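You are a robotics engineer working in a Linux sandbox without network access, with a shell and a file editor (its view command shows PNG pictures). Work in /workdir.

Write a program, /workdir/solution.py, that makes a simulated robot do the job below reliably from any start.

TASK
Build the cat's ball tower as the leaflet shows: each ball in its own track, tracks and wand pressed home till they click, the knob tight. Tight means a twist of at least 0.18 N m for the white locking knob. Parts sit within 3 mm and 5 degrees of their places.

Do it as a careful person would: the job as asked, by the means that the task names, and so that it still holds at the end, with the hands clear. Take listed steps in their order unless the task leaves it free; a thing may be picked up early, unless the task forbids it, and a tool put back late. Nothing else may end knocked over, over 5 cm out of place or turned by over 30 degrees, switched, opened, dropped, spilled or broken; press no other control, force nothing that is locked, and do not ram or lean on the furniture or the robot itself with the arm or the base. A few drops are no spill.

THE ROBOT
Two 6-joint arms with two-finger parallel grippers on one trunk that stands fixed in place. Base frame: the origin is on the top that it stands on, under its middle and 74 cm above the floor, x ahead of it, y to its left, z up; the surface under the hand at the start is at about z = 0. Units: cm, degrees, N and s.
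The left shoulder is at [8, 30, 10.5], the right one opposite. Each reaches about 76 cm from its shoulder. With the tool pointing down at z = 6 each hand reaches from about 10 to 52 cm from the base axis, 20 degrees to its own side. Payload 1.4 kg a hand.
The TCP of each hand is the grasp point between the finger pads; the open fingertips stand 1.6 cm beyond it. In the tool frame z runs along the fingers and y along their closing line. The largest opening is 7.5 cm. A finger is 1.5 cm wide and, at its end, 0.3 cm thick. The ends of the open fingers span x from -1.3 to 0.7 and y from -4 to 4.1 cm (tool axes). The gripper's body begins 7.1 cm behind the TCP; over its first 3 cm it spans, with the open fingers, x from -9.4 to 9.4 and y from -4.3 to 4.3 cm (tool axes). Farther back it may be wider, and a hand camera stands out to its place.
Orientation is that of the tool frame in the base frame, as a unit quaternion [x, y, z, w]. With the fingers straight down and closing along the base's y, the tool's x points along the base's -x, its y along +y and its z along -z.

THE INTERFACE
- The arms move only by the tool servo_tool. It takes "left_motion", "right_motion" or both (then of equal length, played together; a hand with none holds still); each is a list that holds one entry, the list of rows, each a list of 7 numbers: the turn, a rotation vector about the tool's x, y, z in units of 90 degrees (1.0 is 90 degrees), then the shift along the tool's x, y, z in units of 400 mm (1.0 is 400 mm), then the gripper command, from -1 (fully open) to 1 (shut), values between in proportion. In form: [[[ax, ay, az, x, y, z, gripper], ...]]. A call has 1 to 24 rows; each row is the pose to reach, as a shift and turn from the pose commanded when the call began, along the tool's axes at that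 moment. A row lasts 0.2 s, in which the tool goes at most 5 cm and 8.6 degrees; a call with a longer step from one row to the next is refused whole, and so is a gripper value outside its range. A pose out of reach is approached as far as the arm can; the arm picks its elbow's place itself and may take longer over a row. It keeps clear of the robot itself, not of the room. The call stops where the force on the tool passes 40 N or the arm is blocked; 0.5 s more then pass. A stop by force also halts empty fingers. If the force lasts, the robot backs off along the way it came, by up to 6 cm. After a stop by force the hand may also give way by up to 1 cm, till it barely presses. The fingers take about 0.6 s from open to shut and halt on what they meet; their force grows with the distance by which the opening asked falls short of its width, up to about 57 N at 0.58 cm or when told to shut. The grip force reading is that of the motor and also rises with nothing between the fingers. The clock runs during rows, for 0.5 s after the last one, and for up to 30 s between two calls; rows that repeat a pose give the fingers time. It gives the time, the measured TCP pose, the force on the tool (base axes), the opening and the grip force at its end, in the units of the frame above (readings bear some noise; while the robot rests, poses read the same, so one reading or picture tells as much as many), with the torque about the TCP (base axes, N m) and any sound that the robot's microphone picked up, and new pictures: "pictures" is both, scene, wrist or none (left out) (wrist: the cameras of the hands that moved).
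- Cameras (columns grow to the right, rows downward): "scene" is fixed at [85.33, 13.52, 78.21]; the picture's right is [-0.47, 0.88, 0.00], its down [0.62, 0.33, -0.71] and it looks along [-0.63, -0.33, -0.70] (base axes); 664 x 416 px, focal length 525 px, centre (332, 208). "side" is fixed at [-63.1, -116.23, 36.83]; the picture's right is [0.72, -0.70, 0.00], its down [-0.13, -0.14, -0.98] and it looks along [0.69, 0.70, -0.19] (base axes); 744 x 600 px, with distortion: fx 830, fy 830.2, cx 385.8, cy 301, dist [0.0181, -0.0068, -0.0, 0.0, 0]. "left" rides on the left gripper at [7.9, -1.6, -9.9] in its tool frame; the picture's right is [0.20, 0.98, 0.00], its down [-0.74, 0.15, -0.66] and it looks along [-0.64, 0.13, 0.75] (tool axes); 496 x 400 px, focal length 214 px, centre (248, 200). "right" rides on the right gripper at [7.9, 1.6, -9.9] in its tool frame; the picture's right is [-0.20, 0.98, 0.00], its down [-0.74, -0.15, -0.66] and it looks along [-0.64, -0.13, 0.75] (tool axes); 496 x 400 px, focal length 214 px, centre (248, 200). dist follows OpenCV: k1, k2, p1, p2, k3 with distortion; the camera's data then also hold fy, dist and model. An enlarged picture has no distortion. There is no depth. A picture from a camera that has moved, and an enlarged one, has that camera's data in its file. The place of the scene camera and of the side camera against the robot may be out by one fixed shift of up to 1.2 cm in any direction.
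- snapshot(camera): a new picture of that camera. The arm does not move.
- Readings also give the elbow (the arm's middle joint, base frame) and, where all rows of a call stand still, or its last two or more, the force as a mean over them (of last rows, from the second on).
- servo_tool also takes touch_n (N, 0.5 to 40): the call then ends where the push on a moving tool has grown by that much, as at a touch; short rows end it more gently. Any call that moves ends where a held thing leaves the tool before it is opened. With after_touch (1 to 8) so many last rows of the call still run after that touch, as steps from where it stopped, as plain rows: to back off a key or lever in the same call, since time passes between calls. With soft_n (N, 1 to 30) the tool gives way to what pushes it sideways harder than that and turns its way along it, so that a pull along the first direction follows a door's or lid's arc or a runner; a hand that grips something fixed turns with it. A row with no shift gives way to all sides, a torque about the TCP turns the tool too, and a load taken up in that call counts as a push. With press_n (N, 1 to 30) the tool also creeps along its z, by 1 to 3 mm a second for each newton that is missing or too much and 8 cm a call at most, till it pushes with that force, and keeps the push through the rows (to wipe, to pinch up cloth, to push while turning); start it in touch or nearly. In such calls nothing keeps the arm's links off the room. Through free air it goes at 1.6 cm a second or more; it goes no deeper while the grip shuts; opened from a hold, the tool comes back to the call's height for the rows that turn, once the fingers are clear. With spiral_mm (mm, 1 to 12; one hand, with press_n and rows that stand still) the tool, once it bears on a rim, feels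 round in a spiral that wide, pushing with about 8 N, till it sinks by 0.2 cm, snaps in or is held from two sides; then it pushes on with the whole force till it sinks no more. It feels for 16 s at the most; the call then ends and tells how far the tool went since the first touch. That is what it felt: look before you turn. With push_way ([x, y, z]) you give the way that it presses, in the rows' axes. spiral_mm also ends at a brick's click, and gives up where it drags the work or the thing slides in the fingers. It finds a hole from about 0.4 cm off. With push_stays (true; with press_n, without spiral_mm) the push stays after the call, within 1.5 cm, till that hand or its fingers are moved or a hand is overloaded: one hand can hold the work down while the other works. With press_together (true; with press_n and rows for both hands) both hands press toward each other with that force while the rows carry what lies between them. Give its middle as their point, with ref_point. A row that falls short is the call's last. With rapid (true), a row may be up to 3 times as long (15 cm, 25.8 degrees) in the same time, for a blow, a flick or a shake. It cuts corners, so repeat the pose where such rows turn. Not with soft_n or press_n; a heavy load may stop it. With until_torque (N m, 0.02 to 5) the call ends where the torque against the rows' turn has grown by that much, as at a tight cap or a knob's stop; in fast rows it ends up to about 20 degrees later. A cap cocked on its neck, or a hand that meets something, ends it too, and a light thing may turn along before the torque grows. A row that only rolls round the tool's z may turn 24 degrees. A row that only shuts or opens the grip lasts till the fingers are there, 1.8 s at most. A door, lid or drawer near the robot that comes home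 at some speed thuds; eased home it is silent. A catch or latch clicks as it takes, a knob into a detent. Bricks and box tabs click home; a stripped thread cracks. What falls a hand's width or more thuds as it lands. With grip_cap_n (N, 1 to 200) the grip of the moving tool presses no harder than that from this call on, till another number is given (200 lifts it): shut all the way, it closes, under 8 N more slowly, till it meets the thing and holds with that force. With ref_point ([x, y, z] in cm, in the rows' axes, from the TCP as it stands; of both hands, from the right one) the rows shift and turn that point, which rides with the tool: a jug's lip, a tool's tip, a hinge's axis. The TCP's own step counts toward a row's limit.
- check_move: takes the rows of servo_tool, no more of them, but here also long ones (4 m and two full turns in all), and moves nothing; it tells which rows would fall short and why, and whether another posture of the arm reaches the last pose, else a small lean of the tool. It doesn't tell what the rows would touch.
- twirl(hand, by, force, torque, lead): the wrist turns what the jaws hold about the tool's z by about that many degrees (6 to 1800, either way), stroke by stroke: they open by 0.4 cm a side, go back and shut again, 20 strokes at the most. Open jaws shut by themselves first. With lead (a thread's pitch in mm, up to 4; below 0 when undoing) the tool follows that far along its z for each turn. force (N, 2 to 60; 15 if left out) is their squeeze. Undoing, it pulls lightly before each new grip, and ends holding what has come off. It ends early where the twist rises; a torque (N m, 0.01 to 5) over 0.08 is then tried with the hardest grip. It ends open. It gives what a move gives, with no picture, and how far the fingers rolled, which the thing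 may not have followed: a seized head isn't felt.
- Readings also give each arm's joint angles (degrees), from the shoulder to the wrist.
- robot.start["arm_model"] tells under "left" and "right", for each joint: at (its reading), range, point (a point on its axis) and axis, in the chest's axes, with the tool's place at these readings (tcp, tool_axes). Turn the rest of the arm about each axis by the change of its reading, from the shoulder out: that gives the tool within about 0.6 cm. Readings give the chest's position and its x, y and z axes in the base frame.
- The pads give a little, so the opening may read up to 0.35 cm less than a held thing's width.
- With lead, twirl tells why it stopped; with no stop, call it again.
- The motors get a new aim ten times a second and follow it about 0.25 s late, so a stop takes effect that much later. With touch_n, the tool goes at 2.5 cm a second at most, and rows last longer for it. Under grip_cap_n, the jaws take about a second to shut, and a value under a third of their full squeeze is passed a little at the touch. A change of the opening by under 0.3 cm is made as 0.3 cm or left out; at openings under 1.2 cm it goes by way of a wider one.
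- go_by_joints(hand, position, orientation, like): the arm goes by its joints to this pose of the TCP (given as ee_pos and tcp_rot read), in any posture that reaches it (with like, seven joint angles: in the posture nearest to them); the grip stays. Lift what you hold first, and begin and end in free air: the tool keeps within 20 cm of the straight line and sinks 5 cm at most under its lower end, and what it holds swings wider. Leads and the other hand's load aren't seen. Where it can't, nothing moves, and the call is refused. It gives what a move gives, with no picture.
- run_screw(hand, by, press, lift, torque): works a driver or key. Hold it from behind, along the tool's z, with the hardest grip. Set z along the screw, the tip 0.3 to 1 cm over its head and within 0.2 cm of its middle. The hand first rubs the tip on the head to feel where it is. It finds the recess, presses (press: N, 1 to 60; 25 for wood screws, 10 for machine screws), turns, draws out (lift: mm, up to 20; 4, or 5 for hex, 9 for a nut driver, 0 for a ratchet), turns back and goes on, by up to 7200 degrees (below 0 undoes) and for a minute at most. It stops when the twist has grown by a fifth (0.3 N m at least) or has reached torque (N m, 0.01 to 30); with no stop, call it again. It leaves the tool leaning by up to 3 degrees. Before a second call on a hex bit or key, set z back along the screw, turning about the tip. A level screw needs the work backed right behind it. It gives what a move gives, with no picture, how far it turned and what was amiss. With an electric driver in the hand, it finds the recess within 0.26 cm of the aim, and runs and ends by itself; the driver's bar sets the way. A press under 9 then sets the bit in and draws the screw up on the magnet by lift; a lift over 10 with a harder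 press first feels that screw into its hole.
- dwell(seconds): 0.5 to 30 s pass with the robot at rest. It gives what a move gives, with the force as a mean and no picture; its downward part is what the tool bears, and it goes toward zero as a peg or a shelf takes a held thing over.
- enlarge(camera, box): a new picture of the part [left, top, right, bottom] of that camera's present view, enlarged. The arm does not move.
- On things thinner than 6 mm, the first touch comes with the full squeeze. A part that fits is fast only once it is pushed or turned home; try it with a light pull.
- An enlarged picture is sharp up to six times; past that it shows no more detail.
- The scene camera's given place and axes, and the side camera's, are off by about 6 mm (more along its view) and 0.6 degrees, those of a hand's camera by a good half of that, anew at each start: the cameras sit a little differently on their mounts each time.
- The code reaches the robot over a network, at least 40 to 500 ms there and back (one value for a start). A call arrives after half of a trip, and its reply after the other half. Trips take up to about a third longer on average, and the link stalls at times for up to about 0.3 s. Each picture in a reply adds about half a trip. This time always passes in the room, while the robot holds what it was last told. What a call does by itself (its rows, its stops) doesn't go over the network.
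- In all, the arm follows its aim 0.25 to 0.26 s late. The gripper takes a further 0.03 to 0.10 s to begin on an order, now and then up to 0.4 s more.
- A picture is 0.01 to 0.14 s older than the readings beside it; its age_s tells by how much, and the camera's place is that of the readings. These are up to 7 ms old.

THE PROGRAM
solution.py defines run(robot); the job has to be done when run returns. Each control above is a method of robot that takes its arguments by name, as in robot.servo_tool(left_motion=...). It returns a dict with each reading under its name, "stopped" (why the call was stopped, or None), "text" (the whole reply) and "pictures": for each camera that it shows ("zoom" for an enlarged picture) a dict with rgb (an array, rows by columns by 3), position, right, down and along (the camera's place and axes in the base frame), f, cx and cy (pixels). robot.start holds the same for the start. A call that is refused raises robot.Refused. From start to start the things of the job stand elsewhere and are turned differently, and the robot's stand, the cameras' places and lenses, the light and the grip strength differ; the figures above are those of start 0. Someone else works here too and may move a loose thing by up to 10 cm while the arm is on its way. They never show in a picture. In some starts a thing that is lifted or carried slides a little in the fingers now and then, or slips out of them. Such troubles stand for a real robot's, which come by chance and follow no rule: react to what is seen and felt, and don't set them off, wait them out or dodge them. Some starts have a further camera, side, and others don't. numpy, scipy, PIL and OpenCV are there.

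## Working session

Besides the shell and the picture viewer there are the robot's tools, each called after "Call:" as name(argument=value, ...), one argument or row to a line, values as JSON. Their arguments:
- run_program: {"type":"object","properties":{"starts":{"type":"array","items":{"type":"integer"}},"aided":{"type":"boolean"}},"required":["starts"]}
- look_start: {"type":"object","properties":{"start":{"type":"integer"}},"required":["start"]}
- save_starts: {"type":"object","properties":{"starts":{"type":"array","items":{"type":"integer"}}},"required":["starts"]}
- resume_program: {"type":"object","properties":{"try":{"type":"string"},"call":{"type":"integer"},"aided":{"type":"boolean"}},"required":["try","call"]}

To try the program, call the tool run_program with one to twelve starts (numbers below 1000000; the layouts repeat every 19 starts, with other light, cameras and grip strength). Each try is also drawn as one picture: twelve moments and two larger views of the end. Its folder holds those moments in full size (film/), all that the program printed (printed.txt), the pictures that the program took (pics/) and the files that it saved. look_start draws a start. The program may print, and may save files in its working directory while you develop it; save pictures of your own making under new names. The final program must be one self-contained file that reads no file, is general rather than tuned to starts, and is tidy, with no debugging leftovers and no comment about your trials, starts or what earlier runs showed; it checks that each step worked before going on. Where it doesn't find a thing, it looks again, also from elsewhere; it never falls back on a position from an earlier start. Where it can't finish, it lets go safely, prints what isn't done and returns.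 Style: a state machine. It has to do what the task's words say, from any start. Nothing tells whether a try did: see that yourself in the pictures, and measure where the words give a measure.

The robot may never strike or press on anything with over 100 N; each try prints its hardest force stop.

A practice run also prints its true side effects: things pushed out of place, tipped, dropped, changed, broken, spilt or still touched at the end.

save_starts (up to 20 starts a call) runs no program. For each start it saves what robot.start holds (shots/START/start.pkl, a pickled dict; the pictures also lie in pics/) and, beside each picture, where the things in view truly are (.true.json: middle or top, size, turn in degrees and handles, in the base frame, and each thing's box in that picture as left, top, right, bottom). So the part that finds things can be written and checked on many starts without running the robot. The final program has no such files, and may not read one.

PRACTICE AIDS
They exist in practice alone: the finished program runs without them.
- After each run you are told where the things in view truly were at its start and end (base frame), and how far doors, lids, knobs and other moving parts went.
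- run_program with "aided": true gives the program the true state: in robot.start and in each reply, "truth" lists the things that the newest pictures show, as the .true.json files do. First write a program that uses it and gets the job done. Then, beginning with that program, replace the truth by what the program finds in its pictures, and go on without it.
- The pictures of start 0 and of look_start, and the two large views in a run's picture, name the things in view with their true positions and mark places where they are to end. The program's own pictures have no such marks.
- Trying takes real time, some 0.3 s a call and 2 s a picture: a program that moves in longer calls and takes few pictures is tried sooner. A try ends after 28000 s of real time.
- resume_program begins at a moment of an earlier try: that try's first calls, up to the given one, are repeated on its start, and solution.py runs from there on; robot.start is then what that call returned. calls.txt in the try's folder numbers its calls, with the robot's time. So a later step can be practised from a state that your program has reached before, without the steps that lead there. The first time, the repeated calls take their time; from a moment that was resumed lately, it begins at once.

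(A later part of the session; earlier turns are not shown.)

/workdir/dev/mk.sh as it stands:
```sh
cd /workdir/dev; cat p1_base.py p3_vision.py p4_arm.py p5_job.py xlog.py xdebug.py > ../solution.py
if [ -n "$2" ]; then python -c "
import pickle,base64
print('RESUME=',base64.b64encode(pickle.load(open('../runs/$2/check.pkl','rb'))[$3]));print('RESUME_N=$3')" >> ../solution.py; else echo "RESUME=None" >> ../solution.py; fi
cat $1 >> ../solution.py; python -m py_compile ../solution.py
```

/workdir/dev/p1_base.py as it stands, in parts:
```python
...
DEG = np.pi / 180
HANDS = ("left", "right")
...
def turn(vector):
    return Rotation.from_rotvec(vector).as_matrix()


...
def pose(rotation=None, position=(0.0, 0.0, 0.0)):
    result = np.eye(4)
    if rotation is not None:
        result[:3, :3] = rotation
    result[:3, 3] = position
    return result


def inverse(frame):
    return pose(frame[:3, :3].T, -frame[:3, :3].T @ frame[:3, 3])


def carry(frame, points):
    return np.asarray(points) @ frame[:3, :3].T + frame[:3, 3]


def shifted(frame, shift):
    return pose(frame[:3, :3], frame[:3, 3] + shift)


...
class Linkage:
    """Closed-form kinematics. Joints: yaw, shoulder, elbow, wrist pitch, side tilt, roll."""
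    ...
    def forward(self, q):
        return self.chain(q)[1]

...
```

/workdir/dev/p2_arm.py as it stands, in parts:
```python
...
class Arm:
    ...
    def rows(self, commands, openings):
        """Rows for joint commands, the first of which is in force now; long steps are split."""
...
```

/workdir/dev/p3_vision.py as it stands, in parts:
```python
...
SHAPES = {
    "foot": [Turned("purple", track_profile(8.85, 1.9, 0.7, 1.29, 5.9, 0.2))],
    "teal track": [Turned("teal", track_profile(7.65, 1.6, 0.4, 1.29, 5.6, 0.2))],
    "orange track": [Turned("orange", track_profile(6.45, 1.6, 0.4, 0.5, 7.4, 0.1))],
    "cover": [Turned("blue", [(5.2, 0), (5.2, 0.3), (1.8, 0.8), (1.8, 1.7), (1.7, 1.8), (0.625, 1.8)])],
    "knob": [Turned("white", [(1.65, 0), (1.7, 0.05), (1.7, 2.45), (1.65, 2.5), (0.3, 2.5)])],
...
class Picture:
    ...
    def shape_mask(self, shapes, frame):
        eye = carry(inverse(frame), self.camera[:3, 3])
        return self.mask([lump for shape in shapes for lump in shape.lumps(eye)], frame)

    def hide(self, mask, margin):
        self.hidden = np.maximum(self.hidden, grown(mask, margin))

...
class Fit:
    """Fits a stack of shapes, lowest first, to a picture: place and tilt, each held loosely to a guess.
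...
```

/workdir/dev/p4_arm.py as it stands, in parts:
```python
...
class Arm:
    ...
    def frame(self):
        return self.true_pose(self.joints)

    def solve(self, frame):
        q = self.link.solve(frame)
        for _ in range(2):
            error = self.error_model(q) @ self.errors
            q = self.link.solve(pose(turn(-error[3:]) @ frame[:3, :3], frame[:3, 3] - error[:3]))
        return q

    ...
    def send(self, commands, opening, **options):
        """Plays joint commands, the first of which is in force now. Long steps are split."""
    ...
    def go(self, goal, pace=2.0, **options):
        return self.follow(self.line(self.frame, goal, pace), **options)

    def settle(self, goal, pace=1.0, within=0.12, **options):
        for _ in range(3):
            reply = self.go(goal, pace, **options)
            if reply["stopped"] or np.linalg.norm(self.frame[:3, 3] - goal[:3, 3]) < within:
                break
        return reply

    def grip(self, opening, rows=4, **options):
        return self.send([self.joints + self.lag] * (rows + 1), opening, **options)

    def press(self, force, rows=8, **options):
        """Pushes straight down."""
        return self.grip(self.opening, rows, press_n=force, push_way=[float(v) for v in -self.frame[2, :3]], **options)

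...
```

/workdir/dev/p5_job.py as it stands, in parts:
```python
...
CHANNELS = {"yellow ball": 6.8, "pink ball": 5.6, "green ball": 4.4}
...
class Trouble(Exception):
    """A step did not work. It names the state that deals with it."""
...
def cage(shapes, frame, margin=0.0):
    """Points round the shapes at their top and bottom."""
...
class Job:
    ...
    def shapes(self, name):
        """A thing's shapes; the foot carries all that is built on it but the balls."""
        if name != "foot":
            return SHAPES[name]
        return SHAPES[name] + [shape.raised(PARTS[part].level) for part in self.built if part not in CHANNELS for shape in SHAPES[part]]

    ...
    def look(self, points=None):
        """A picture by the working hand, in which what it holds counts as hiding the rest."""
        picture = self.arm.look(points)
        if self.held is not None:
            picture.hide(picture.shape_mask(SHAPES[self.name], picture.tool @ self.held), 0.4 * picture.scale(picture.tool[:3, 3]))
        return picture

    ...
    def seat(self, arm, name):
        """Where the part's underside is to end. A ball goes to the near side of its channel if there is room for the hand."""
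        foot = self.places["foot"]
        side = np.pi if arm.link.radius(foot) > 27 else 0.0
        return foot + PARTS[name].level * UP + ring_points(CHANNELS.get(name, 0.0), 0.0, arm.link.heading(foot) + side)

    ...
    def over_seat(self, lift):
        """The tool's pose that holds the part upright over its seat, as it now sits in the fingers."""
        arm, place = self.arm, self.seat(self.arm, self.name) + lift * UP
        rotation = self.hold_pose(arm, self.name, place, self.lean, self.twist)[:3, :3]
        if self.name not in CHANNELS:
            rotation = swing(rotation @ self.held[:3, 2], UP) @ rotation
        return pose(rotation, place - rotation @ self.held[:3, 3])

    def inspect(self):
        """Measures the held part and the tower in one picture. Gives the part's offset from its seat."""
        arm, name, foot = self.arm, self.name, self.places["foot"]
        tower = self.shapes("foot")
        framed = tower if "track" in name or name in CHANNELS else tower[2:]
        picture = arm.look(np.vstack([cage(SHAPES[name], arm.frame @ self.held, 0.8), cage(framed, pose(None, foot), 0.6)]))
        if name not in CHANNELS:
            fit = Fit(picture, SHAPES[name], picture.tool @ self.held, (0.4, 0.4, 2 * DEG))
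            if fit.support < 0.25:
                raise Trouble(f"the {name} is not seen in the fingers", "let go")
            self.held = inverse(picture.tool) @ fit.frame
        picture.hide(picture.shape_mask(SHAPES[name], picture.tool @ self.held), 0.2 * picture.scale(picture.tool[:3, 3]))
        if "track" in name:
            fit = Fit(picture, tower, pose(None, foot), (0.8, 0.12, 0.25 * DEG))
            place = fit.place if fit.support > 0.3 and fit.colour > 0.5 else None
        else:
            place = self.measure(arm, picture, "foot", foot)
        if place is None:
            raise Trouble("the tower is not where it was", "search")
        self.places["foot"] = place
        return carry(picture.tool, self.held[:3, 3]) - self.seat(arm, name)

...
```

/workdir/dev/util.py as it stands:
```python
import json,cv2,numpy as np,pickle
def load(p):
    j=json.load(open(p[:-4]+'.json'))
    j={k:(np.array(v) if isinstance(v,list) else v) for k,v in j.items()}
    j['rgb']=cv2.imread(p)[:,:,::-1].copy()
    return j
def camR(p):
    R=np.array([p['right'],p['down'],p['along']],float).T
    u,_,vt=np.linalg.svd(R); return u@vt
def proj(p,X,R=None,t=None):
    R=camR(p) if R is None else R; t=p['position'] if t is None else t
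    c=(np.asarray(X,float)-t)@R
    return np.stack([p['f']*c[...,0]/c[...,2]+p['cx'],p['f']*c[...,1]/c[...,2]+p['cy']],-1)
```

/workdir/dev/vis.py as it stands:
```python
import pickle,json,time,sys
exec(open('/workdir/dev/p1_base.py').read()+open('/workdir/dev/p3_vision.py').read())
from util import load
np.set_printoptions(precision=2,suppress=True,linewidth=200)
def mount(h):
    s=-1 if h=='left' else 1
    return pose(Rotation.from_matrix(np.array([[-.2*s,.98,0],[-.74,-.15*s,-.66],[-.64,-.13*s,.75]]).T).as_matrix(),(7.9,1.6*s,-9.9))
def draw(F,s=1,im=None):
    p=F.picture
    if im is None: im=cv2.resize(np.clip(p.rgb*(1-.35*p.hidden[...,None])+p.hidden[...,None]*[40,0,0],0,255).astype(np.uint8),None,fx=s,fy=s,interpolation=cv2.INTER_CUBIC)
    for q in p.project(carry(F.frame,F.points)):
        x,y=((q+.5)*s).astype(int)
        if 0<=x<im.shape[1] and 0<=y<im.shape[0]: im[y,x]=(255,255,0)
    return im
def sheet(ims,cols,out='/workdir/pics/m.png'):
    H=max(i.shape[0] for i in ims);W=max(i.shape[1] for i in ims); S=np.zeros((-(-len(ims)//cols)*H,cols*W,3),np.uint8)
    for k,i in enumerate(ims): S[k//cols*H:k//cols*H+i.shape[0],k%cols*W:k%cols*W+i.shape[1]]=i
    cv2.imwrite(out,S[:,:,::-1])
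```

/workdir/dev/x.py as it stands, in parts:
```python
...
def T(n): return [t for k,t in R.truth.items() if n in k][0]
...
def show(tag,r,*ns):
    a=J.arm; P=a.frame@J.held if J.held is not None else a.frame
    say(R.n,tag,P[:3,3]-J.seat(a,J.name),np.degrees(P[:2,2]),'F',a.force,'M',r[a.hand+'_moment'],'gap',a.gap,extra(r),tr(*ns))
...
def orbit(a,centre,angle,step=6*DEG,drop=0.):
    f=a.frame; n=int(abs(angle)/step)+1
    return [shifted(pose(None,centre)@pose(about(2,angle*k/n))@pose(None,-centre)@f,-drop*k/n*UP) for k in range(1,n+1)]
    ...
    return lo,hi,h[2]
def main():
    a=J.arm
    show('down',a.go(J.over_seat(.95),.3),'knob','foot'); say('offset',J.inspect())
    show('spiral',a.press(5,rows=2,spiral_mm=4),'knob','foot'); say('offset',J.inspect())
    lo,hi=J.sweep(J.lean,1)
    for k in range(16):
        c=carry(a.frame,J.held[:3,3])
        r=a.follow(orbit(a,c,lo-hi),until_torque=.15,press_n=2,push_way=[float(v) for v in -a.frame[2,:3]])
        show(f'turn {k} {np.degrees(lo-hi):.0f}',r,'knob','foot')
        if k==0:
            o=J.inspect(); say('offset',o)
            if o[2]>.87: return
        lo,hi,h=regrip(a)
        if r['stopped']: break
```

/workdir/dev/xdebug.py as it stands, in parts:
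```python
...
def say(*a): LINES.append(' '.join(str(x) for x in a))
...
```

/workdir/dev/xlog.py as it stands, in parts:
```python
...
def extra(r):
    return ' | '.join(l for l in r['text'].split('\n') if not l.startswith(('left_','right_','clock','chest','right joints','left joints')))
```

```bash
cd /workdir; grep -v " fit\| open \| shut " runs/013_start9/say.txt | cut -c1-400
```

```text
221 down [-0.05 -0.04  1.22] [-0.07  0.34] F [ 1.1 -4.7  5.1] M [-0.03, 0.14, -0.08] gap 3.24  [('knob', [24.5, 17.8, 18.4], 2, 10.0), ('foot', [24.4, 17.8, 3.0], 0, 33.0)]
offset [ 0.01 -0.07  1.21]
223 spiral [-0.19 -0.01  0.67] [-8.79  5.64] F [ 2.7 -6.4 10.3] M [0.52, 0.13, 0.02] gap 3.31 the left tool went since the first touch: [-0.36, 0.14, 0.08] [('knob', [24.2, 18.0, 18.2], 2, 8.0), ('foot', [24.6, 17.5, 3.3], 2, 33.0)]
offset [ 0.05 -0.03  0.68]
225 turn 0 -120 [-1.92 -0.21  0.72] [5.88 5.04] F [-4.8 -3.9  9. ] M [0.26, -0.71, 0.08] gap 3.31 left hand out of reach, approached as far as the arm can: row 19 (row 19: joint 4 at its end (1 is at the shoulder); short by 0.1 cm and 4.0 degrees) [('knob', [22.4, 18.3, 18.1], 3, -106.0), ('foot', [21.8, 18.0, 3.3], 2, 10.0)]
offset [-0.01  0.03  0.64]
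knob over tower [-0.03  0.05 16.57]
233 turn 1 -105 [-0.12 -0.23  0.3 ] [-0.54  1.  ] F [-3.9  1.3  7.4] M [-0.17, 0.16, 0.11] gap 3.33  [('knob', [21.7, 18.0, 17.8], 0, -137.0), ('foot', [21.7, 18.0, 3.0], 0, 10.0)]
knob over tower [-0.1  -0.06 16.61]
241 turn 2 -105 [ 0.06 -0.09  0.27] [-1.63  1.31] F [-3.9  0.4  7.6] M [-0.02, 0.2, 0.15] gap 3.27  [('knob', [21.7, 18.0, 17.8], 0, 119.0), ('foot', [21.7, 18.0, 3.0], 0, 10.0)]
knob over tower [-0.1  -0.06 16.56]
247 turn 3 -105 [ 0.12 -0.11  0.2 ] [-1.85  1.55] F [-3.4  2.   7.7] M [-0.1, 0.18, 0.16] gap 3.29  [('knob', [21.7, 18.0, 17.7], 0, 17.0), ('foot', [21.7, 18.0, 3.0], 0, 10.0)]
knob over tower [-0.07 -0.05 16.49]
254 turn 4 -105 [ 0.05 -0.09  0.09] [-2.11  1.85] F [-4.2  2.   7.2] M [-0.1, 0.35, 0.14] gap 3.38  [('knob', [21.7, 18.0, 17.7], 0, -87.0), ('foot', [21.7, 18.0, 3.0], 0, 10.0)]
knob over tower [-0.05 -0.05 16.43]
260 turn 5 -105 [-0.01 -0.17  0.09] [-1.11  1.82] F [-4.2 -0.3  7.8] M [-0.06, 0.26, 0.1] gap 3.27  [('knob', [21.6, 18.0, 17.6], 0, 169.0), ('foot', [21.6, 18.0, 3.0], 0, 9.0)]
knob over tower [-0.09 -0.06 16.4 ]
267 turn 6 -105 [-0.01 -0.15  0.03] [-1.34  0.87] F [-4.8  1.3  8.1] M [0.01, 0.11, 0.16] gap 3.27  [('knob', [21.6, 18.0, 17.6], 0, 65.0), ('foot', [21.6, 18.0, 3.0], 0, 9.0)]
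knob over tower [-0.11 -0.07 16.36]
273 turn 7 -105 [ 0.01 -0.09  0.01] [-1.23  1.53] F [-4.3  1.   7.6] M [-0.06, 0.26, 0.14] gap 3.33  [('knob', [21.6, 18.0, 17.5], 0, -38.0), ('foot', [21.6, 18.0, 3.0], 0, 9.0)]
knob over tower [-0.13 -0.08 16.33]
281 turn 8 -105 [ 0.05 -0.15  0.03] [-0.72  0.85] F [-4.5  0.3  7. ] M [-0.06, 0.08, 0.14] gap 3.29  [('knob', [21.6, 18.0, 17.5], 0, -144.0), ('foot', [21.6, 18.0, 3.0], 0, 9.0)]
knob over tower [-0.08 -0.05 16.24]
289 turn 9 -105 [-0.06 -0.15 -0.07] [-0.92  1.13] F [-5.   0.7  6.3] M [-0.01, 0.07, 0.09] gap 3.27  [('knob', [21.6, 18.0, 17.4], 0, 112.0), ('foot', [21.6, 18.0, 3.0], 0, 9.0)]
knob over tower [-0.06 -0.04 16.17]
295 turn 10 -105 [ 0.02 -0.1  -0.2 ] [-1.21  0.82] F [-3.9  1.1  7.8] M [-0.11, 0.29, 0.12] gap 3.31  [('knob', [21.5, 18.0, 17.4], 0, 9.0), ('foot', [21.5, 18.1, 3.0], 0, 8.0)]
knob over tower [-0.08 -0.05 16.13]
303 turn 11 -105 [-0.08 -0.16 -0.18] [-0.61  1.12] F [-2.8  0.8  8.7] M [-0.03, 0.29, 0.12] gap 3.29  [('knob', [21.5, 18.0, 17.3], 0, -97.0), ('foot', [21.6, 18.1, 3.0], 0, 8.0)]
knob over tower [-0.11 -0.06 16.11]
311 turn 12 -105 [-0.09 -0.06 -0.2 ] [-0.38  0.57] F [-2.7  0.9  8.7] M [-0.05, 0.29, 0.1] gap 3.29  [('knob', [21.6, 18.0, 17.2], 0, 159.0), ('foot', [21.6, 18.0, 3.0], 0, 8.0)]
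knob over tower [-0.12 -0.05 16.04]
319 turn 13 -100 [ 0.02 -0.06 -0.3 ] [-1.32  0.96] F [-4.7  1.4  7.1] M [-0.04, 0.23, 0.15] gap 3.27  [('knob', [21.6, 18.0, 17.2], 0, 61.0), ('foot', [21.6, 18.0, 3.0], 0, 8.0)]
knob over tower [-0.11 -0.06 16.01]
327 turn 14 -105 [-0.05 -0.09 -0.17] [-0.84  1.6 ] F [ 1.2  1.5 -0.1] M [-0.09, -0.04, -0.34] gap 3.33 stopped in row 16 (left hand): the torque grew by the amount asked; the commanded pose is now the measured one [('knob', [21.6, 18.0, 17.2], 0, -24.0), ('foot', [21.6, 18.0, 3.0], 0, 8.0)]
knob over tower [-0.07 -0.05 15.95]
```

```bash
cd /workdir/dev; python -c "
import pickle;print(sorted(pickle.load(open('../runs/013_start9/check.pkl','rb'))))"; python - <<'E'
s=open('x5.py').read()
s=s[:s.index('def main')]+'''def main():
    a=J.arm
    show('grip',a.grip(0.,3,grip_cap_n=60),'knob','foot')
    show('press',a.press(15,push_stays=True),'knob','foot')
    c=carry(a.frame,J.held[:3,3]); y0=np.degrees(np.arctan2(a.frame[1,1],a.frame[0,1]))
    fr=orbit(a,c,-96*DEG,4.01*DEG)
    q0=a.solve(a.frame)
    for f in fr:
        q=a.solve(f); r=a.send([q0,q,q,q],0.); q0=q
        say(R.n,'hand %.1f'%(np.degrees(np.arctan2(a.frame[1,1],a.frame[0,1]))-y0),a.force,r['left_moment'],extra(r),T('knob')['yaw'],T('knob')['centre'],T('foot')['yaw'],T('foot')['centre'])
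        if a.heard[-1:]!=['snap'] and a.heard: break
    show('open',a.grip(4.8),'knob','foot')
'''
open('x6.py','w').write(s)
E
cat xcommon.py x6.py > x.py; sh mk.sh x.py 013_start9 333
```

```text
[232, 240, 246, 253, 259, 266, 272, 280, 288, 294, 302, 310, 318, 326, 333]
```

Call:
resume_program(
  try="013_start9",
  call=333,
  aided=true,
)

```text
start 9: the program ran to its end; ended at 726 s after 27 calls; force stops 0; side effects: none; picture: runs/014_start9/film.png
truly, at the start (base frame, cm): purple track foot middle [24.4, 17.8, 3.0], turned 33.0 degrees; yellow track ball middle [18.7, -15.8, 2.2], turned -82.0 degrees; pink track ball middle [19.8, -23.8, 2.2], turned -82.0 degrees; green track ball middle [17.6, -7.9, 2.2], turned -82.0 degrees; blue track cover middle [38.8, 52.0, 1.3], turned -92.0 degrees; teal track middle [25.7, 43.1, 3.2], turned -92.0 degrees; orange track middle [31.3, -9.0, 4.1], turned -82.0 degrees; white locking knob middle [28.7, -22.5, 1.7], turned -82.0 degrees; red teaser wand middle [38.2, -21.7, 5.2], turned -82.0 degrees; ball tower leaflet middle [57.2, 15.7, 13.3], turned -91.0 degrees; white track tray middle [30.8, 46.3, 0.6], turned -92.0 degrees; grey ball tray middle [28.1, -14.5, 0.9], turned -82.0 degrees; purple t-shirt middle [59.2, 63.8, 4.4], its own corners (two of the hem, then the upper outer ends) [[49.8, 63.0, 0.3], [60.2, 65.6, 0.2], [51.1, 50.9, 1.2], [52.3, 69.7, 0.1]], the middle of its top edge [70.2, 60.6, 0.5], 12% lying open; test frame middle [25.0, 37.8, -26.7], turned -90.0 degrees; red memory module middle [19.5, 19.7, -26.4], turned -90.0 degrees; red memory module middle [19.5, 15.7, -26.4], turned -90.0 degrees
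truly, at the end (base frame, cm): purple track foot middle [22.8, 16.4, 3.0], turned -41.0 degrees; yellow track ball middle [21.2, 9.9, 2.5], turned -114.0 degrees; pink track ball middle [28.2, 15.4, 7.1], turned -57.0 degrees; green track ball middle [27.0, 15.8, 11.7], turned 23.0 degrees; blue track cover middle [22.7, 16.4, 15.0], turned 120.0 degrees; teal track middle [22.8, 16.4, 7.7], turned 126.0 degrees; orange track middle [22.8, 16.4, 13.2], turned -133.0 degrees; white locking knob middle [22.8, 16.4, 17.2], turned -91.0 degrees; red teaser wand middle [38.2, -21.7, 5.2], turned -82.0 degrees; white track tray middle [30.8, 46.3, 0.6], turned -92.0 degrees; ball tower leaflet middle [57.2, 15.7, 13.3], turned -91.0 degrees; grey ball tray middle [28.1, -14.5, 0.9], turned -82.0 degrees; red memory module middle [19.5, 19.7, -26.4], turned -90.0 degrees; red memory module middle [19.5, 15.7, -26.4], turned -90.0 degrees
```

```bash
cd /workdir; cat runs/014_start9/say.txt | cut -c1-300
```

```text
334 grip [ 0.04 -0.08 -0.24] [-0.02  0.13] F [-0.8  1.1  3.7] M [-0.09, -0.03, -0.03] gap 3.29  [('knob', [21.6, 18.0, 17.2], 0, -24.0), ('foot', [21.6, 18.0, 3.0], 0, 8.0)]
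335 press [ 0.09 -0.1  -0.33] [-1.42  1.09] F [ 0.4 -0.3 17.1] M [0.49, 0.39, 0.03] gap 3.31  [('knob', [21.6, 18.0, 17.2], 0, -24.0), ('foot', [21.6, 18.0, 3.0], 0, 8.0)]
336 hand -1.2 [-1.8 -1.9 18.2] [0.46, 0.23, 0.46]  -24.0 [21.6, 18.0, 17.2] 8.0 [21.6, 18.0, 3.0]
337 hand -5.3 [-2.7 -2.1 17.6] [0.37, 0.26, 0.47]  -25.0 [21.6, 18.0, 17.2] 8.0 [21.6, 18.0, 3.0]
338 hand -8.5 [-3.5 -3.8 17.1] [0.38, 0.23, 0.63]  -28.0 [21.6, 18.0, 17.2] 8.0 [21.6, 18.0, 3.0]
339 hand -12.8 [-2.8 -2.4 15.6] [0.21, 0.16, 0.52]  -28.0 [21.6, 18.0, 17.2] 8.0 [21.6, 18.0, 3.0]
340 hand -15.7 [-2.5 -2.9 15.7] [0.21, 0.09, 0.65]  -29.0 [21.6, 18.0, 17.2] 8.0 [21.6, 18.0, 3.0]
341 hand -19.2 [-3.8 -2.2 15.7] [0.05, 0.08, 0.65]  -30.0 [21.6, 18.0, 17.2] 8.0 [21.6, 18.0, 3.0]
342 hand -22.6 [-4.5 -4.4 14.4] [0.19, -0.02, 0.81]  -33.0 [21.6, 18.0, 17.2] 8.0 [21.6, 18.0, 3.0]
343 hand -25.8 [-3.9 -3.2 15.2] [0.1, 0.06, 0.9]  -36.0 [21.7, 18.1, 17.2] 7.0 [21.7, 18.1, 3.0]
344 hand -29.2 [-3.8 -3.3 14.9] [0.2, 0.12, 1.03]  -39.0 [21.7, 18.1, 17.2] 7.0 [21.7, 18.1, 3.0]
345 hand -33.6 [-3.8 -2.1 13.6] [0.09, 0.07, 0.95]  -43.0 [22.0, 17.9, 17.2] 3.0 [22.0, 17.9, 3.0]
346 hand -37.7 [-4.  -1.7 11.7] [0.03, 0.1, 0.89]  -47.0 [22.2, 17.8, 17.2] 0.0 [22.2, 17.8, 3.0]
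347 hand -41.6 [-2.3 -2.1 12. ] [0.02, 0.13, 0.92]  -51.0 [22.4, 17.6, 17.2] -4.0 [22.4, 17.7, 3.0]
348 hand -45.8 [-2.7 -2.7 11.6] [0.04, 0.1, 0.94]  -55.0 [22.5, 17.4, 17.2] -8.0 [22.5, 17.4, 3.0]
349 hand -49.1 [-2.9 -1.9 11.6] [-0.02, 0.13, 1.04]  -58.0 [22.5, 17.4, 17.2] -10.0 [22.5, 17.4, 3.0]
350 hand -54.1 [-3.9 -3.7  9.6] [-0.02, -0.02, 0.91]  -63.0 [22.6, 17.2, 17.2] -15.0 [22.6, 17.2, 3.0]
351 hand -57.8 [-2.4 -3.4 10.3] [-0.1, 0.22, 0.91]  -66.0 [22.6, 17.1, 17.2] -18.0 [22.6, 17.1, 3.0]
352 hand -61.9 [-2.4 -2.1  9.2] [-0.1, 0.03, 0.91]  -70.0 [22.6, 17.0, 17.2] -21.0 [22.6, 17.0, 3.0]
353 hand -65.1 [-4.  -2.   7.6] [-0.2, 0.07, 1.01]  -73.0 [22.6, 16.9, 17.2] -24.0 [22.6, 16.9, 3.0]
354 hand -69.3 [-5.  -1.8  7.7] [-0.19, 0.08, 1.08]  -77.0 [22.6, 16.8, 17.2] -28.0 [22.6, 16.8, 3.0]
355 hand -73.1 [-5.1 -2.4  6.9] [-0.2, 0.16, 1.06]  -80.0 [22.7, 16.6, 17.2] -31.0 [22.7, 16.6, 3.0]
356 hand -77.6 [-4.6 -3.6  7.1] [-0.18, 0.18, 1.05]  -85.0 [22.7, 16.5, 17.2] -35.0 [22.7, 16.5, 3.0]
357 hand -81.8 [-4.9 -3.7  6.6] [-0.15, 0.17, 1.02]  -88.0 [22.7, 16.4, 17.2] -38.0 [22.7, 16.4, 3.0]
358 hand -85.5 [-3.2 -3.7  8.1] [-0.12, 0.21, 1.08]  -91.0 [22.7, 16.4, 17.2] -40.0 [22.7, 16.4, 3.0]
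359 hand -91.9 [-5.8 -2.3  6.7] [-0.16, -0.13, 0.7]  -91.0 [22.8, 16.4, 17.2] -41.0 [22.8, 16.4, 3.0]
360 open [ 0.7  -0.64 -1.7 ] [1.03 1.04] F [-0.4 -1.6  2.1] M [-0.1, -0.01, 0.06] gap 4.83  [('knob', [22.8, 16.4, 17.2], 0, -91.0), ('foot', [22.8, 16.4, 3.0], 0, -41.0)]
```

```bash
cd /workdir/dev; cat > q.py <<'E'
exec(open('vis.py').read())
def jq(L,st,h): return L.solve(pose(Rotation.from_quat(st[h+'_tcp_rot']).as_matrix(),st[h+'_ee_pos']))
for run,s in (('009_start7',7),('009_start9',9)):
  st0=pickle.load(open(f'../shots/{s}/start.pkl','rb')); log=pickle.load(open(f'../runs/{run}/log.pkl','rb'))
  for h in HANDS:
    L=Linkage(st0['arm_model'][h],np.array(st0['chest position']))
    prev=st0; cmd=None; rows=[]
    for e in log:
        a=e['args']
        if e['name']=='servo_tool' and h+'_motion' in a:
            q0=jq(L,prev,h)
            if cmd is None: cmd=L.forward(q0); known=False
            r=a[h+'_motion'][0][-1]; cmd=cmd@pose(turn(np.array(r[:3])*90*DEG),np.array(r[3:6])*40)
            q1=jq(L,e['state'],h)
            if 'press_n' in a or e['rep']['stopped']: cmd=None
            elif e['tag'] in('align','approach'): rows.append((e['n'],np.degrees(q1-q0),np.degrees(L.solve(cmd)-q1),e['tag']))
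        prev=e['state']
    if h==('right' if s==7 else 'left'):
        print(run,h)
        for n,d,l,t in rows[:34]: print(n,t[:2],'moved',d,'lag',l)
E
python q.py
```

```text
009_start7 right
23 ap moved [  7.19  15.2    1.61 -10.36  -1.1    0.29] lag [ 0.53  0.9   0.37 -0.72 -0.7  -0.7 ]
25 ap moved [ 0.4   1.58  3.53 -6.57 -0.19 -0.55] lag [ 0.56  0.87  0.88 -0.88 -0.79 -0.77]
26 ap moved [ 0.02  0.01  0.77 -0.54 -0.02 -0.08] lag [ 0.58  0.86  0.63 -0.53 -0.85 -0.75]
28 ap moved [ 0.02  2.54  5.73 -8.29 -0.24 -0.31] lag [ 0.57  0.86  0.77 -0.6  -0.66 -0.5 ]
36 al moved [ 0.4   0.39  3.54 -3.85  0.35 -0.16] lag [ 0.26  0.98  0.77 -0.59  0.71 -0.83]
38 al moved [ 0.16  0.55  0.66 -0.8   0.4  -0.17] lag [ 0.64  0.88  0.9  -0.78  0.6  -0.88]
39 al moved [ 0.35  0.06  0.35 -0.43  0.23 -0.34] lag [ 0.66  0.82  0.69 -0.54  0.38 -0.6 ]
40 al moved [ 0.08 -0.18 -0.16  0.14 -0.26  0.18] lag [ 0.61 -0.59 -1.04  0.82 -0.75  0.39]
46 ap moved [ 50.01  19.06 -34.85  14.54   0.13   0.95] lag [ 0.22 -0.25  0.65 -0.64  0.4  -0.13]
48 ap moved [ 0.11 -0.38  9.71 -7.94  0.36 -1.13] lag [ 0.31 -1.43  0.21 -0.36  0.65 -0.9 ]
49 ap moved [-0.03 -1.02 -0.76  0.3   0.44 -0.1 ] lag [ 0.44 -1.57 -1.15  0.9   0.46  0.24]
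51 ap moved [ 0.16 -0.15  8.99 -9.49 -0.28  0.24] lag [ 0.47  0.76  0.77 -0.77 -0.52  0.22]
52 ap moved [-0.02  0.61  0.13 -0.49  0.02 -0.01] lag [ 0.53  1.11  0.8  -0.65 -0.54  0.23]
53 ap moved [ 0.07 -0.06  0.79 -0.56 -0.04  0.07] lag [ 0.53  1.52  0.05 -0.09 -0.5   0.17]
59 al moved [-0.34  0.83  3.14 -3.87  0.13  0.36] lag [-0.39  0.58  0.59 -0.47  0.64  0.82]
60 al moved [-0.35  0.03  0.02 -0.05  0.01 -0.01] lag [-0.34  0.55  0.57 -0.42  0.69  0.84]
62 al moved [ 0.31  0.02  1.07 -0.98  0.12 -0.03] lag [ 0.3   0.53  0.61 -0.47  0.65  0.87]
71 ap moved [-80.74  29.76 -42.91  11.69  -0.44  -0.6 ] lag [-0.82  1.22 -7.18  4.81  1.27 -0.97]
72 ap moved [ 0.07 -0.11  6.38 -6.85 -0.03 -0.04] lag [-0.82  0.21 -5.94  5.15  1.29 -0.86]
74 ap moved [ 0.2   3.99  3.88 -7.57  0.62  0.32] lag [-0.77  0.64 -4.76  4.76  2.01  0.16]
75 ap moved [-0.2   0.08 -0.23  0.08 -0.09  0.05] lag [-0.68  0.75 -6.69  4.77  0.74  0.13]
77 ap moved [ 0.03  1.37  7.28 -8.87 -0.13  0.02] lag [-0.56  0.02 -4.18  4.73  0.62 -0.86]
84 al moved [-0.77 -0.09  3.51 -3.92  1.02 -0.99] lag [-0.69 -3.05 -4.14  4.89  0.33 -1.1 ]
86 al moved [-0.28  0.05  0.88 -0.93  0.01  0.07] lag [-0.7  -3.23 -3.85  4.77  0.51 -1.18]
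92 ap moved [-50.16  14.53 -21.12   4.75  -0.32  -0.2 ] lag [-1.07 -0.06 -6.74  5.42  0.73 -0.05]
94 ap moved [ 0.89  1.43  6.95 -7.02 -0.02  0.55] lag [-0.29  0.38 -5.2   4.96  0.45  0.02]
96 ap moved [  0.33   2.68  11.24 -13.22  -0.12   0.19] lag [-0.18 -1.39 -2.89  4.07  0.32 -1.05]
105 al moved [-0.38  0.09  4.2  -4.41  0.62 -2.21] lag [-0.44 -0.4  -5.08  5.08  0.27 -1.29]
106 al moved [ 0.01  0.09  0.13 -0.04  0.47  0.25] lag [-0.57 -0.38 -5.16  5.13  0.21 -0.2 ]
108 al moved [-0.39  0.14  1.01 -1.06  0.14 -0.03] lag [-0.51 -0.35 -5.17  5.29  0.08 -0.02]
117 ap moved [-65.9    5.35  11.39 -13.83  -0.83  -0.14] lag [-1.55 -0.12 -3.71  4.18  1.9  -2.02]
119 ap moved [ 0.33  0.89  6.4  -7.03  0.76 -0.05] lag [-0.44 -0.96 -2.83  4.28  2.57 -0.62]
121 ap moved [  0.32   2.97   7.04 -10.    -0.27   0.05] lag [ 0.19 -1.89 -2.28  4.81  1.39 -0.17]
129 al moved [ 0.04  0.2   3.83 -3.9   0.84 -0.5 ] lag [ 0.88 -1.22 -3.97  4.21  0.95 -0.9 ]
009_start9 left
23 ap moved [-67.77  17.39 -19.05  -4.61  -0.82   0.48] lag [-0.13  1.26 -1.48 -0.87  0.08  0.49]
24 ap moved [-71.08  21.05 -29.73   1.08  -0.16  -0.06] lag [-0.26  1.74 -2.32  1.79  1.31 -0.47]
25 ap moved [-6.31 10.61 -3.32  1.37  0.79  0.05] lag [ 0.01  1.    1.   -0.65  0.64 -0.57]
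27 ap moved [ 1.42  3.69 -0.03 -1.09 -0.2  -0.2 ] lag [ 0.42  1.5  -0.92 -0.39 -0.6  -0.65]
28 ap moved [-0.32  0.91 -0.69  0.61 -0.02  0.1 ] lag [-0.18  1.14 -0.56  0.56 -0.79 -0.83]
30 ap moved [-0.11 -0.43 10.88 -8.7  -0.12 -0.42] lag [-0.36 -1.1   1.13 -2.   -0.81 -0.68]
31 ap moved [-0.01 -0.76  1.27 -1.5   0.02  0.05] lag [-0.5  -1.21  0.03 -1.88 -0.86  0.34]
32 ap moved [-0.33  0.19 -2.48 -0.18  0.02  0.03] lag [-0.3  -1.56 -0.15 -0.36 -0.94  0.43]
41 al moved [-0.8   1.32  2.05 -3.62  0.02  0.04] lag [-0.76  0.7   1.21 -1.29  0.49  0.53]
42 al moved [-0.73 -0.25  0.84 -0.48  0.04 -0.  ] lag [-0.41 -0.66  0.75 -1.07  0.46  0.66]
43 al moved [ 0.34  0.08 -0.11  0.03 -0.03 -0.03] lag [ 0.26 -0.74 -1.27  0.39  0.48  0.8 ]
45 al moved [ 0.02  0.28 -0.04 -0.82  0.02  0.28] lag [ 0.48  0.99  0.61 -0.85  0.58  0.7 ]
46 al moved [ 0.23  0.51  0.02 -0.06 -0.05  0.08] lag [ 0.48  0.76  0.84 -0.79  0.73  0.62]
47 al moved [ 0.   -0.18  0.32 -0.11  0.13 -0.21] lag [ 0.48 -0.73  0.77 -0.68  0.74 -0.25]
53 ap moved [66.65 -3.   -3.49 16.56  0.77 -0.48] lag [ 0.15 -0.78  0.81 -1.06 -0.25 -0.5 ]
55 ap moved [-0.52  0.28  6.54 -7.34 -0.64 -0.04] lag [-0.39  0.78  0.75 -0.97 -0.88 -0.62]
56 ap moved [ 0.13 -0.01  0.16 -0.22  0.22 -0.09] lag [ 0.36  0.85  0.63 -0.75  0.37 -0.56]
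58 ap moved [  0.26   2.8    7.65 -10.24   0.07  -0.1 ] lag [ 0.17  0.96  0.91 -1.04  0.56 -0.48]
66 al moved [-0.02 -0.17  3.99 -4.21 -0.13  0.71] lag [-0.62 -1.46  0.82 -0.6  -0.01  0.55]
67 al moved [-0.7  -0.34  0.13 -0.13  0.1  -0.23] lag [-0.3  -1.42  0.69 -0.47 -0.26 -0.3 ]
69 al moved [ 0.3   0.13  0.7  -0.94  0.03  0.08] lag [ 0.29  0.09  0.87 -0.44 -0.53 -0.37]
70 al moved [ 0.02 -0.03  0.34  0.03 -0.1   0.02] lag [ 0.27  0.2   0.7  -0.47 -0.69 -0.45]
71 al moved [ 0.05 -0.1   0.05 -0.12 -0.19 -0.09] lag [ 0.22  0.42 -1.18 -0.35 -0.67 -0.43]
111 ap moved [-68.42  20.95 -23.66  -3.38  -0.93   0.81] lag [-0.14  1.6  -6.82  3.74 -1.43  1.25]
112 ap moved [-60.11  28.22 -34.9    7.39  -0.69   0.14] lag [ -0.49   4.56 -14.07   9.1   -0.06   0.86]
113 ap moved [-0.01 -0.01 -0.01  0.02  0.   -0.01] lag [ -0.48   4.57 -14.06   9.09  -0.06   0.87]
115 ap moved [ 1.79  0.64  4.07 -2.34 -0.19  0.05] lag [-0.2   2.58 -7.69  5.33 -0.15  0.87]
116 ap moved [-0.41  1.12 -0.95  0.14  0.14  0.02] lag [-0.88  2.52 -9.71  5.67 -0.35  0.85]
117 ap moved [ 0.01 -0.3   0.43 -0.28 -0.05  0.01] lag [-0.89  0.52 -7.21  5.49 -0.51  0.84]
119 ap moved [ -0.43  -1.44  19.66 -15.89  -0.    -0.18] lag [-0.77 -3.39 -2.84  2.79 -0.62 -0.  ]
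120 ap moved [ 0.08 -1.79  0.21 -0.94 -0.08 -0.08] lag [-0.85 -2.66 -5.63  3.47 -0.69  0.07]
126 al moved [ 0.57  1.95  2.7  -2.91  0.17 -0.06] lag [ 0.52 -0.04 -3.6   2.91 -0.01  0.19]
127 al moved [-0.41 -0.09  0.19 -0.4   0.32 -0.74] lag [-0.1  -1.55 -3.76  2.85  0.09  0.31]
128 al moved [-0.04 -0.26  0.28 -0.24  0.06  0.11] lag [-0.06 -1.42 -4.04  3.09  0.12  1.23]
```

```bash
cd /workdir/dev; python - <<'E'
s=open('p5_job.py').read()
i=s.index('    def inspect(self):'); j=s.index('        picture.hide(picture.shape_mask(SHAPES[name], picture.tool @ self.held), 0.2')
s=s[:i]+'''    def inspect(self):
        """Measures the held part and the tower. Gives the part's offset from its seat."""
        arm, name, foot = self.arm, self.name, self.places["foot"]
        tower = self.shapes("foot")
        framed = tower if "track" in name or name in CHANNELS else tower[2:]
        part = cage(SHAPES[name], arm.frame @ self.held, 0.8)
        picture = arm.look(np.vstack([part, cage(framed, pose(None, foot), 0.6)]))
        close = arm.look(part) if name in ("knob", "wand") else picture
        if name not in CHANNELS:
            fit = Fit(close, SHAPES[name], close.tool @ self.held, (0.4, 0.4, 2 * DEG))
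            if fit.support < 0.25:
                raise Trouble(f"the {name} is not seen in the fingers", "let go")
            self.held = inverse(close.tool) @ fit.frame
'''+s[j:]
open('p5_job.py','w').write(s)
s=open('x5.py').read()
s=s[:s.index('def main')]+'''def main():
    a=J.arm; rng=np.random.default_rng(1)
    for k in range(14):
        a.settle(J.over_seat(1.4),.5,.1); J.inspect()
        d=np.r_[rng.normal(0,.05,2),0]
        a.settle(shifted(J.over_seat(1.3),d),.5,.08)
        r=a.go(shifted(J.over_seat(.55),d),.15); o=J.inspect()
        t=np.array(T('knob')['centre'])-T('foot')['centre']-[0,0,14.15]
        say('PECK',R.n,'d',d[:2],'seen',o,'true',t,'tilt',T('knob')['tilt'],T('foot')['tilt'],T('foot')['centre'],'F',a.force,extra(r))
'''
open('x6.py','w').write(s)
E
cat xcommon.py x6.py > x.py; sh mk.sh x.py 012_start9 220
```

```text
(no output)
```

Call:
resume_program(
  try="012_start9",
  call=220,
  aided=true,
)

```text
start 9: the program ran to its end; ended at 544 s after 141 calls; force stops 0; side effects: bt knob is still touched; picture: runs/015_start9/film.png
truly, at the start (base frame, cm): purple track foot middle [24.4, 17.8, 3.0], turned 33.0 degrees; yellow track ball middle [18.7, -15.8, 2.2], turned -82.0 degrees; pink track ball middle [19.8, -23.8, 2.2], turned -82.0 degrees; green track ball middle [17.6, -7.9, 2.2], turned -82.0 degrees; blue track cover middle [38.8, 52.0, 1.3], turned -92.0 degrees; teal track middle [25.7, 43.1, 3.2], turned -92.0 degrees; orange track middle [31.3, -9.0, 4.1], turned -82.0 degrees; white locking knob middle [28.7, -22.5, 1.7], turned -82.0 degrees; red teaser wand middle [38.2, -21.7, 5.2], turned -82.0 degrees; ball tower leaflet middle [57.2, 15.7, 13.3], turned -91.0 degrees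; white track tray middle [30.8, 46.3, 0.6], turned -92.0 degrees; grey ball tray middle [28.1, -14.5, 0.9], turned -82.0 degrees; purple t-shirt middle [59.2, 63.8, 4.4], its own corners (two of the hem, then the upper outer ends) [[49.8, 63.0, 0.3], [60.2, 65.6, 0.2], [51.1, 50.9, 1.2], [52.3, 69.7, 0.1]], the middle of its top edge [70.2, 60.6, 0.5], 12% lying open; test frame middle [25.0, 37.8, -26.7], turned -90.0 degrees; red memory module middle [19.5, 19.7, -26.4], turned -90.0 degrees; red memory module middle [19.5, 15.7, -26.4], turned -90.0 degrees
truly, at the end (base frame, cm): purple track foot middle [24.4, 17.7, 3.0], turned 34.0 degrees; yellow track ball middle [30.1, 14.1, 2.5], turned -41.0 degrees; pink track ball middle [22.6, 12.3, 7.1], turned 26.0 degrees; green track ball middle [28.3, 15.9, 11.7], turned -77.0 degrees; blue track cover middle [24.3, 17.7, 15.0], turned -163.0 degrees; teal track middle [24.4, 17.7, 7.7], turned -160.0 degrees; orange track middle [24.4, 17.7, 13.2], turned -58.0 degrees; white locking knob middle [24.3, 17.8, 18.2], turned 10.0 degrees; red teaser wand middle [38.2, -21.7, 5.2], turned -82.0 degrees; ball tower leaflet middle [57.2, 15.7, 13.3], turned -91.0 degrees; white track tray middle [30.8, 46.3, 0.6], turned -92.0 degrees; grey ball tray middle [28.1, -14.5, 0.9], turned -82.0 degrees
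```

```bash
cd /workdir; head -8 runs/015_start9/say.txt | cut -c1-300;  grep PECK runs/015_start9/say.txt | cut -c1-300
```

```text
  fit0 225 white1 sup 0.84 col 0.30 seen 0.65 sd 0.02 0.21 [24.23 17.81 17.21] axis [0.3 0.6] chg [ 0.04 -0.02 -0.01]
  fit1 225 purple4 sup 0.45 col 0.89 seen 0.19 sd 0.02 0.08 [24.23 17.83 -0.01] axis [ 0.   -0.11] chg [-0.02  0.   -0.02]
  fit2 231 white1 sup 0.79 col 0.26 seen 0.65 sd 0.02 0.22 [24.24 17.95 16.87] axis [-0.71  0.22] chg [-0.01 -0.02  0.01]
  fit3 231 purple4 sup 0.45 col 0.88 seen 0.19 sd 0.02 0.08 [24.27 17.72  0.01] axis [-0.01  0.17] chg [ 0.05 -0.07  0.01]
PECK 231 d [0.02 0.04] seen [-0.03  0.18  0.96] true [0.1  0.3  1.05] tilt 1 0 [24.4, 17.8, 3.0] F [-0.2 -3.7  6. ] 
  fit4 235 white1 sup 0.81 col 0.32 seen 0.65 sd 0.02 0.21 [24.29 17.89 17.31] axis [-0.32 -0.15] chg [ 0.02  0.02 -0.01]
  fit5 235 purple4 sup 0.46 col 0.89 seen 0.19 sd 0.02 0.08 [24.24 17.79  0.03] axis [0.06 0.01] chg [-0.03  0.01  0.02]
  fit6 239 white1 sup 0.81 col 0.28 seen 0.65 sd 0.02 0.21 [24.19 17.72 16.61] axis [-1.04 -0.62] chg [-0.02 -0.02  0.01]
PECK 231 d [0.02 0.04] seen [-0.03  0.18  0.96] true [0.1  0.3  1.05] tilt 1 0 [24.4, 17.8, 3.0] F [-0.2 -3.7  6. ] 
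PECK 239 d [ 0.02 -0.07] seen [-0.1  -0.12  0.68] true [0.1  0.1  0.75] tilt 0 0 [24.4, 17.7, 3.0] F [ 1.9 -3.7  4.5] 
PECK 248 d [0.05 0.02] seen [-0.12 -0.15  0.67] true [0.   0.1  0.75] tilt 0 0 [24.5, 17.7, 3.0] F [ 3.  -1.7  4.2] 
PECK 259 d [-0.03  0.03] seen [-0.03 -0.08  0.72] true [-0.1   0.1   0.75] tilt 0 0 [24.5, 17.7, 3.0] F [ 2.4 -3.8  8.1] 
PECK 270 d [0.02 0.01] seen [-0.02 -0.07  0.73] true [-0.1   0.    0.75] tilt 0 0 [24.5, 17.7, 3.0] F [ 4.  -1.8  3.8] 
PECK 281 d [0.   0.03] seen [-0.03 -0.07  0.72] true [0.   0.1  0.75] tilt 0 0 [24.4, 17.6, 3.0] F [ 4.3 -2.5  5.6] 
PECK 290 d [-0.04 -0.01] seen [-0.11 -0.02  0.95] true [-0.2   0.1   0.95] tilt 1 0 [24.5, 17.6, 3.0] F [ 1.7 -4.5  4.3] 
PECK 299 d [-0.02  0.03] seen [-0.09  0.05  0.99] true [-0.1   0.1   0.85] tilt 1 0 [24.5, 17.6, 3.0] F [ 2.4 -1.   7.3] 
PECK 310 d [ 0.   -0.01] seen [-0.03 -0.04  0.82] true [-0.1   0.    0.85] tilt 1 0 [24.4, 17.7, 3.0] F [ 1.2 -4.5  4.3] 
PECK 321 d [-0.04 -0.01] seen [-0.21  0.11  1.01] true [-0.2   0.2   1.05] tilt 1 0 [24.4, 17.7, 3.0] F [ 2.5 -1.7  7.1] 
PECK 331 d [ 0.   -0.01] seen [-0.04 -0.11  0.84] true [-0.1   0.    0.85] tilt 1 0 [24.4, 17.7, 3.0] F [ 1.3 -4.2  4.6] 
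PECK 339 d [0.06 0.05] seen [0.01 0.18 1.02] true [0.   0.2  1.05] tilt 1 0 [24.4, 17.7, 3.0] F [ 1.1 -3.8  5.7] 
PECK 350 d [-0.14 -0.09] seen [-0.22 -0.2   1.02] true [-0.3  -0.1   1.05] tilt 1 0 [24.4, 17.7, 3.0] F [ 3.4 -0.9  6.7] 
PECK 361 d [-0.01 -0.02] seen [-0.1   0.08  1.01] true [-0.1   0.1   1.05] tilt 1 0 [24.4, 17.7, 3.0] F [3.3 0.1 6.5] 
```

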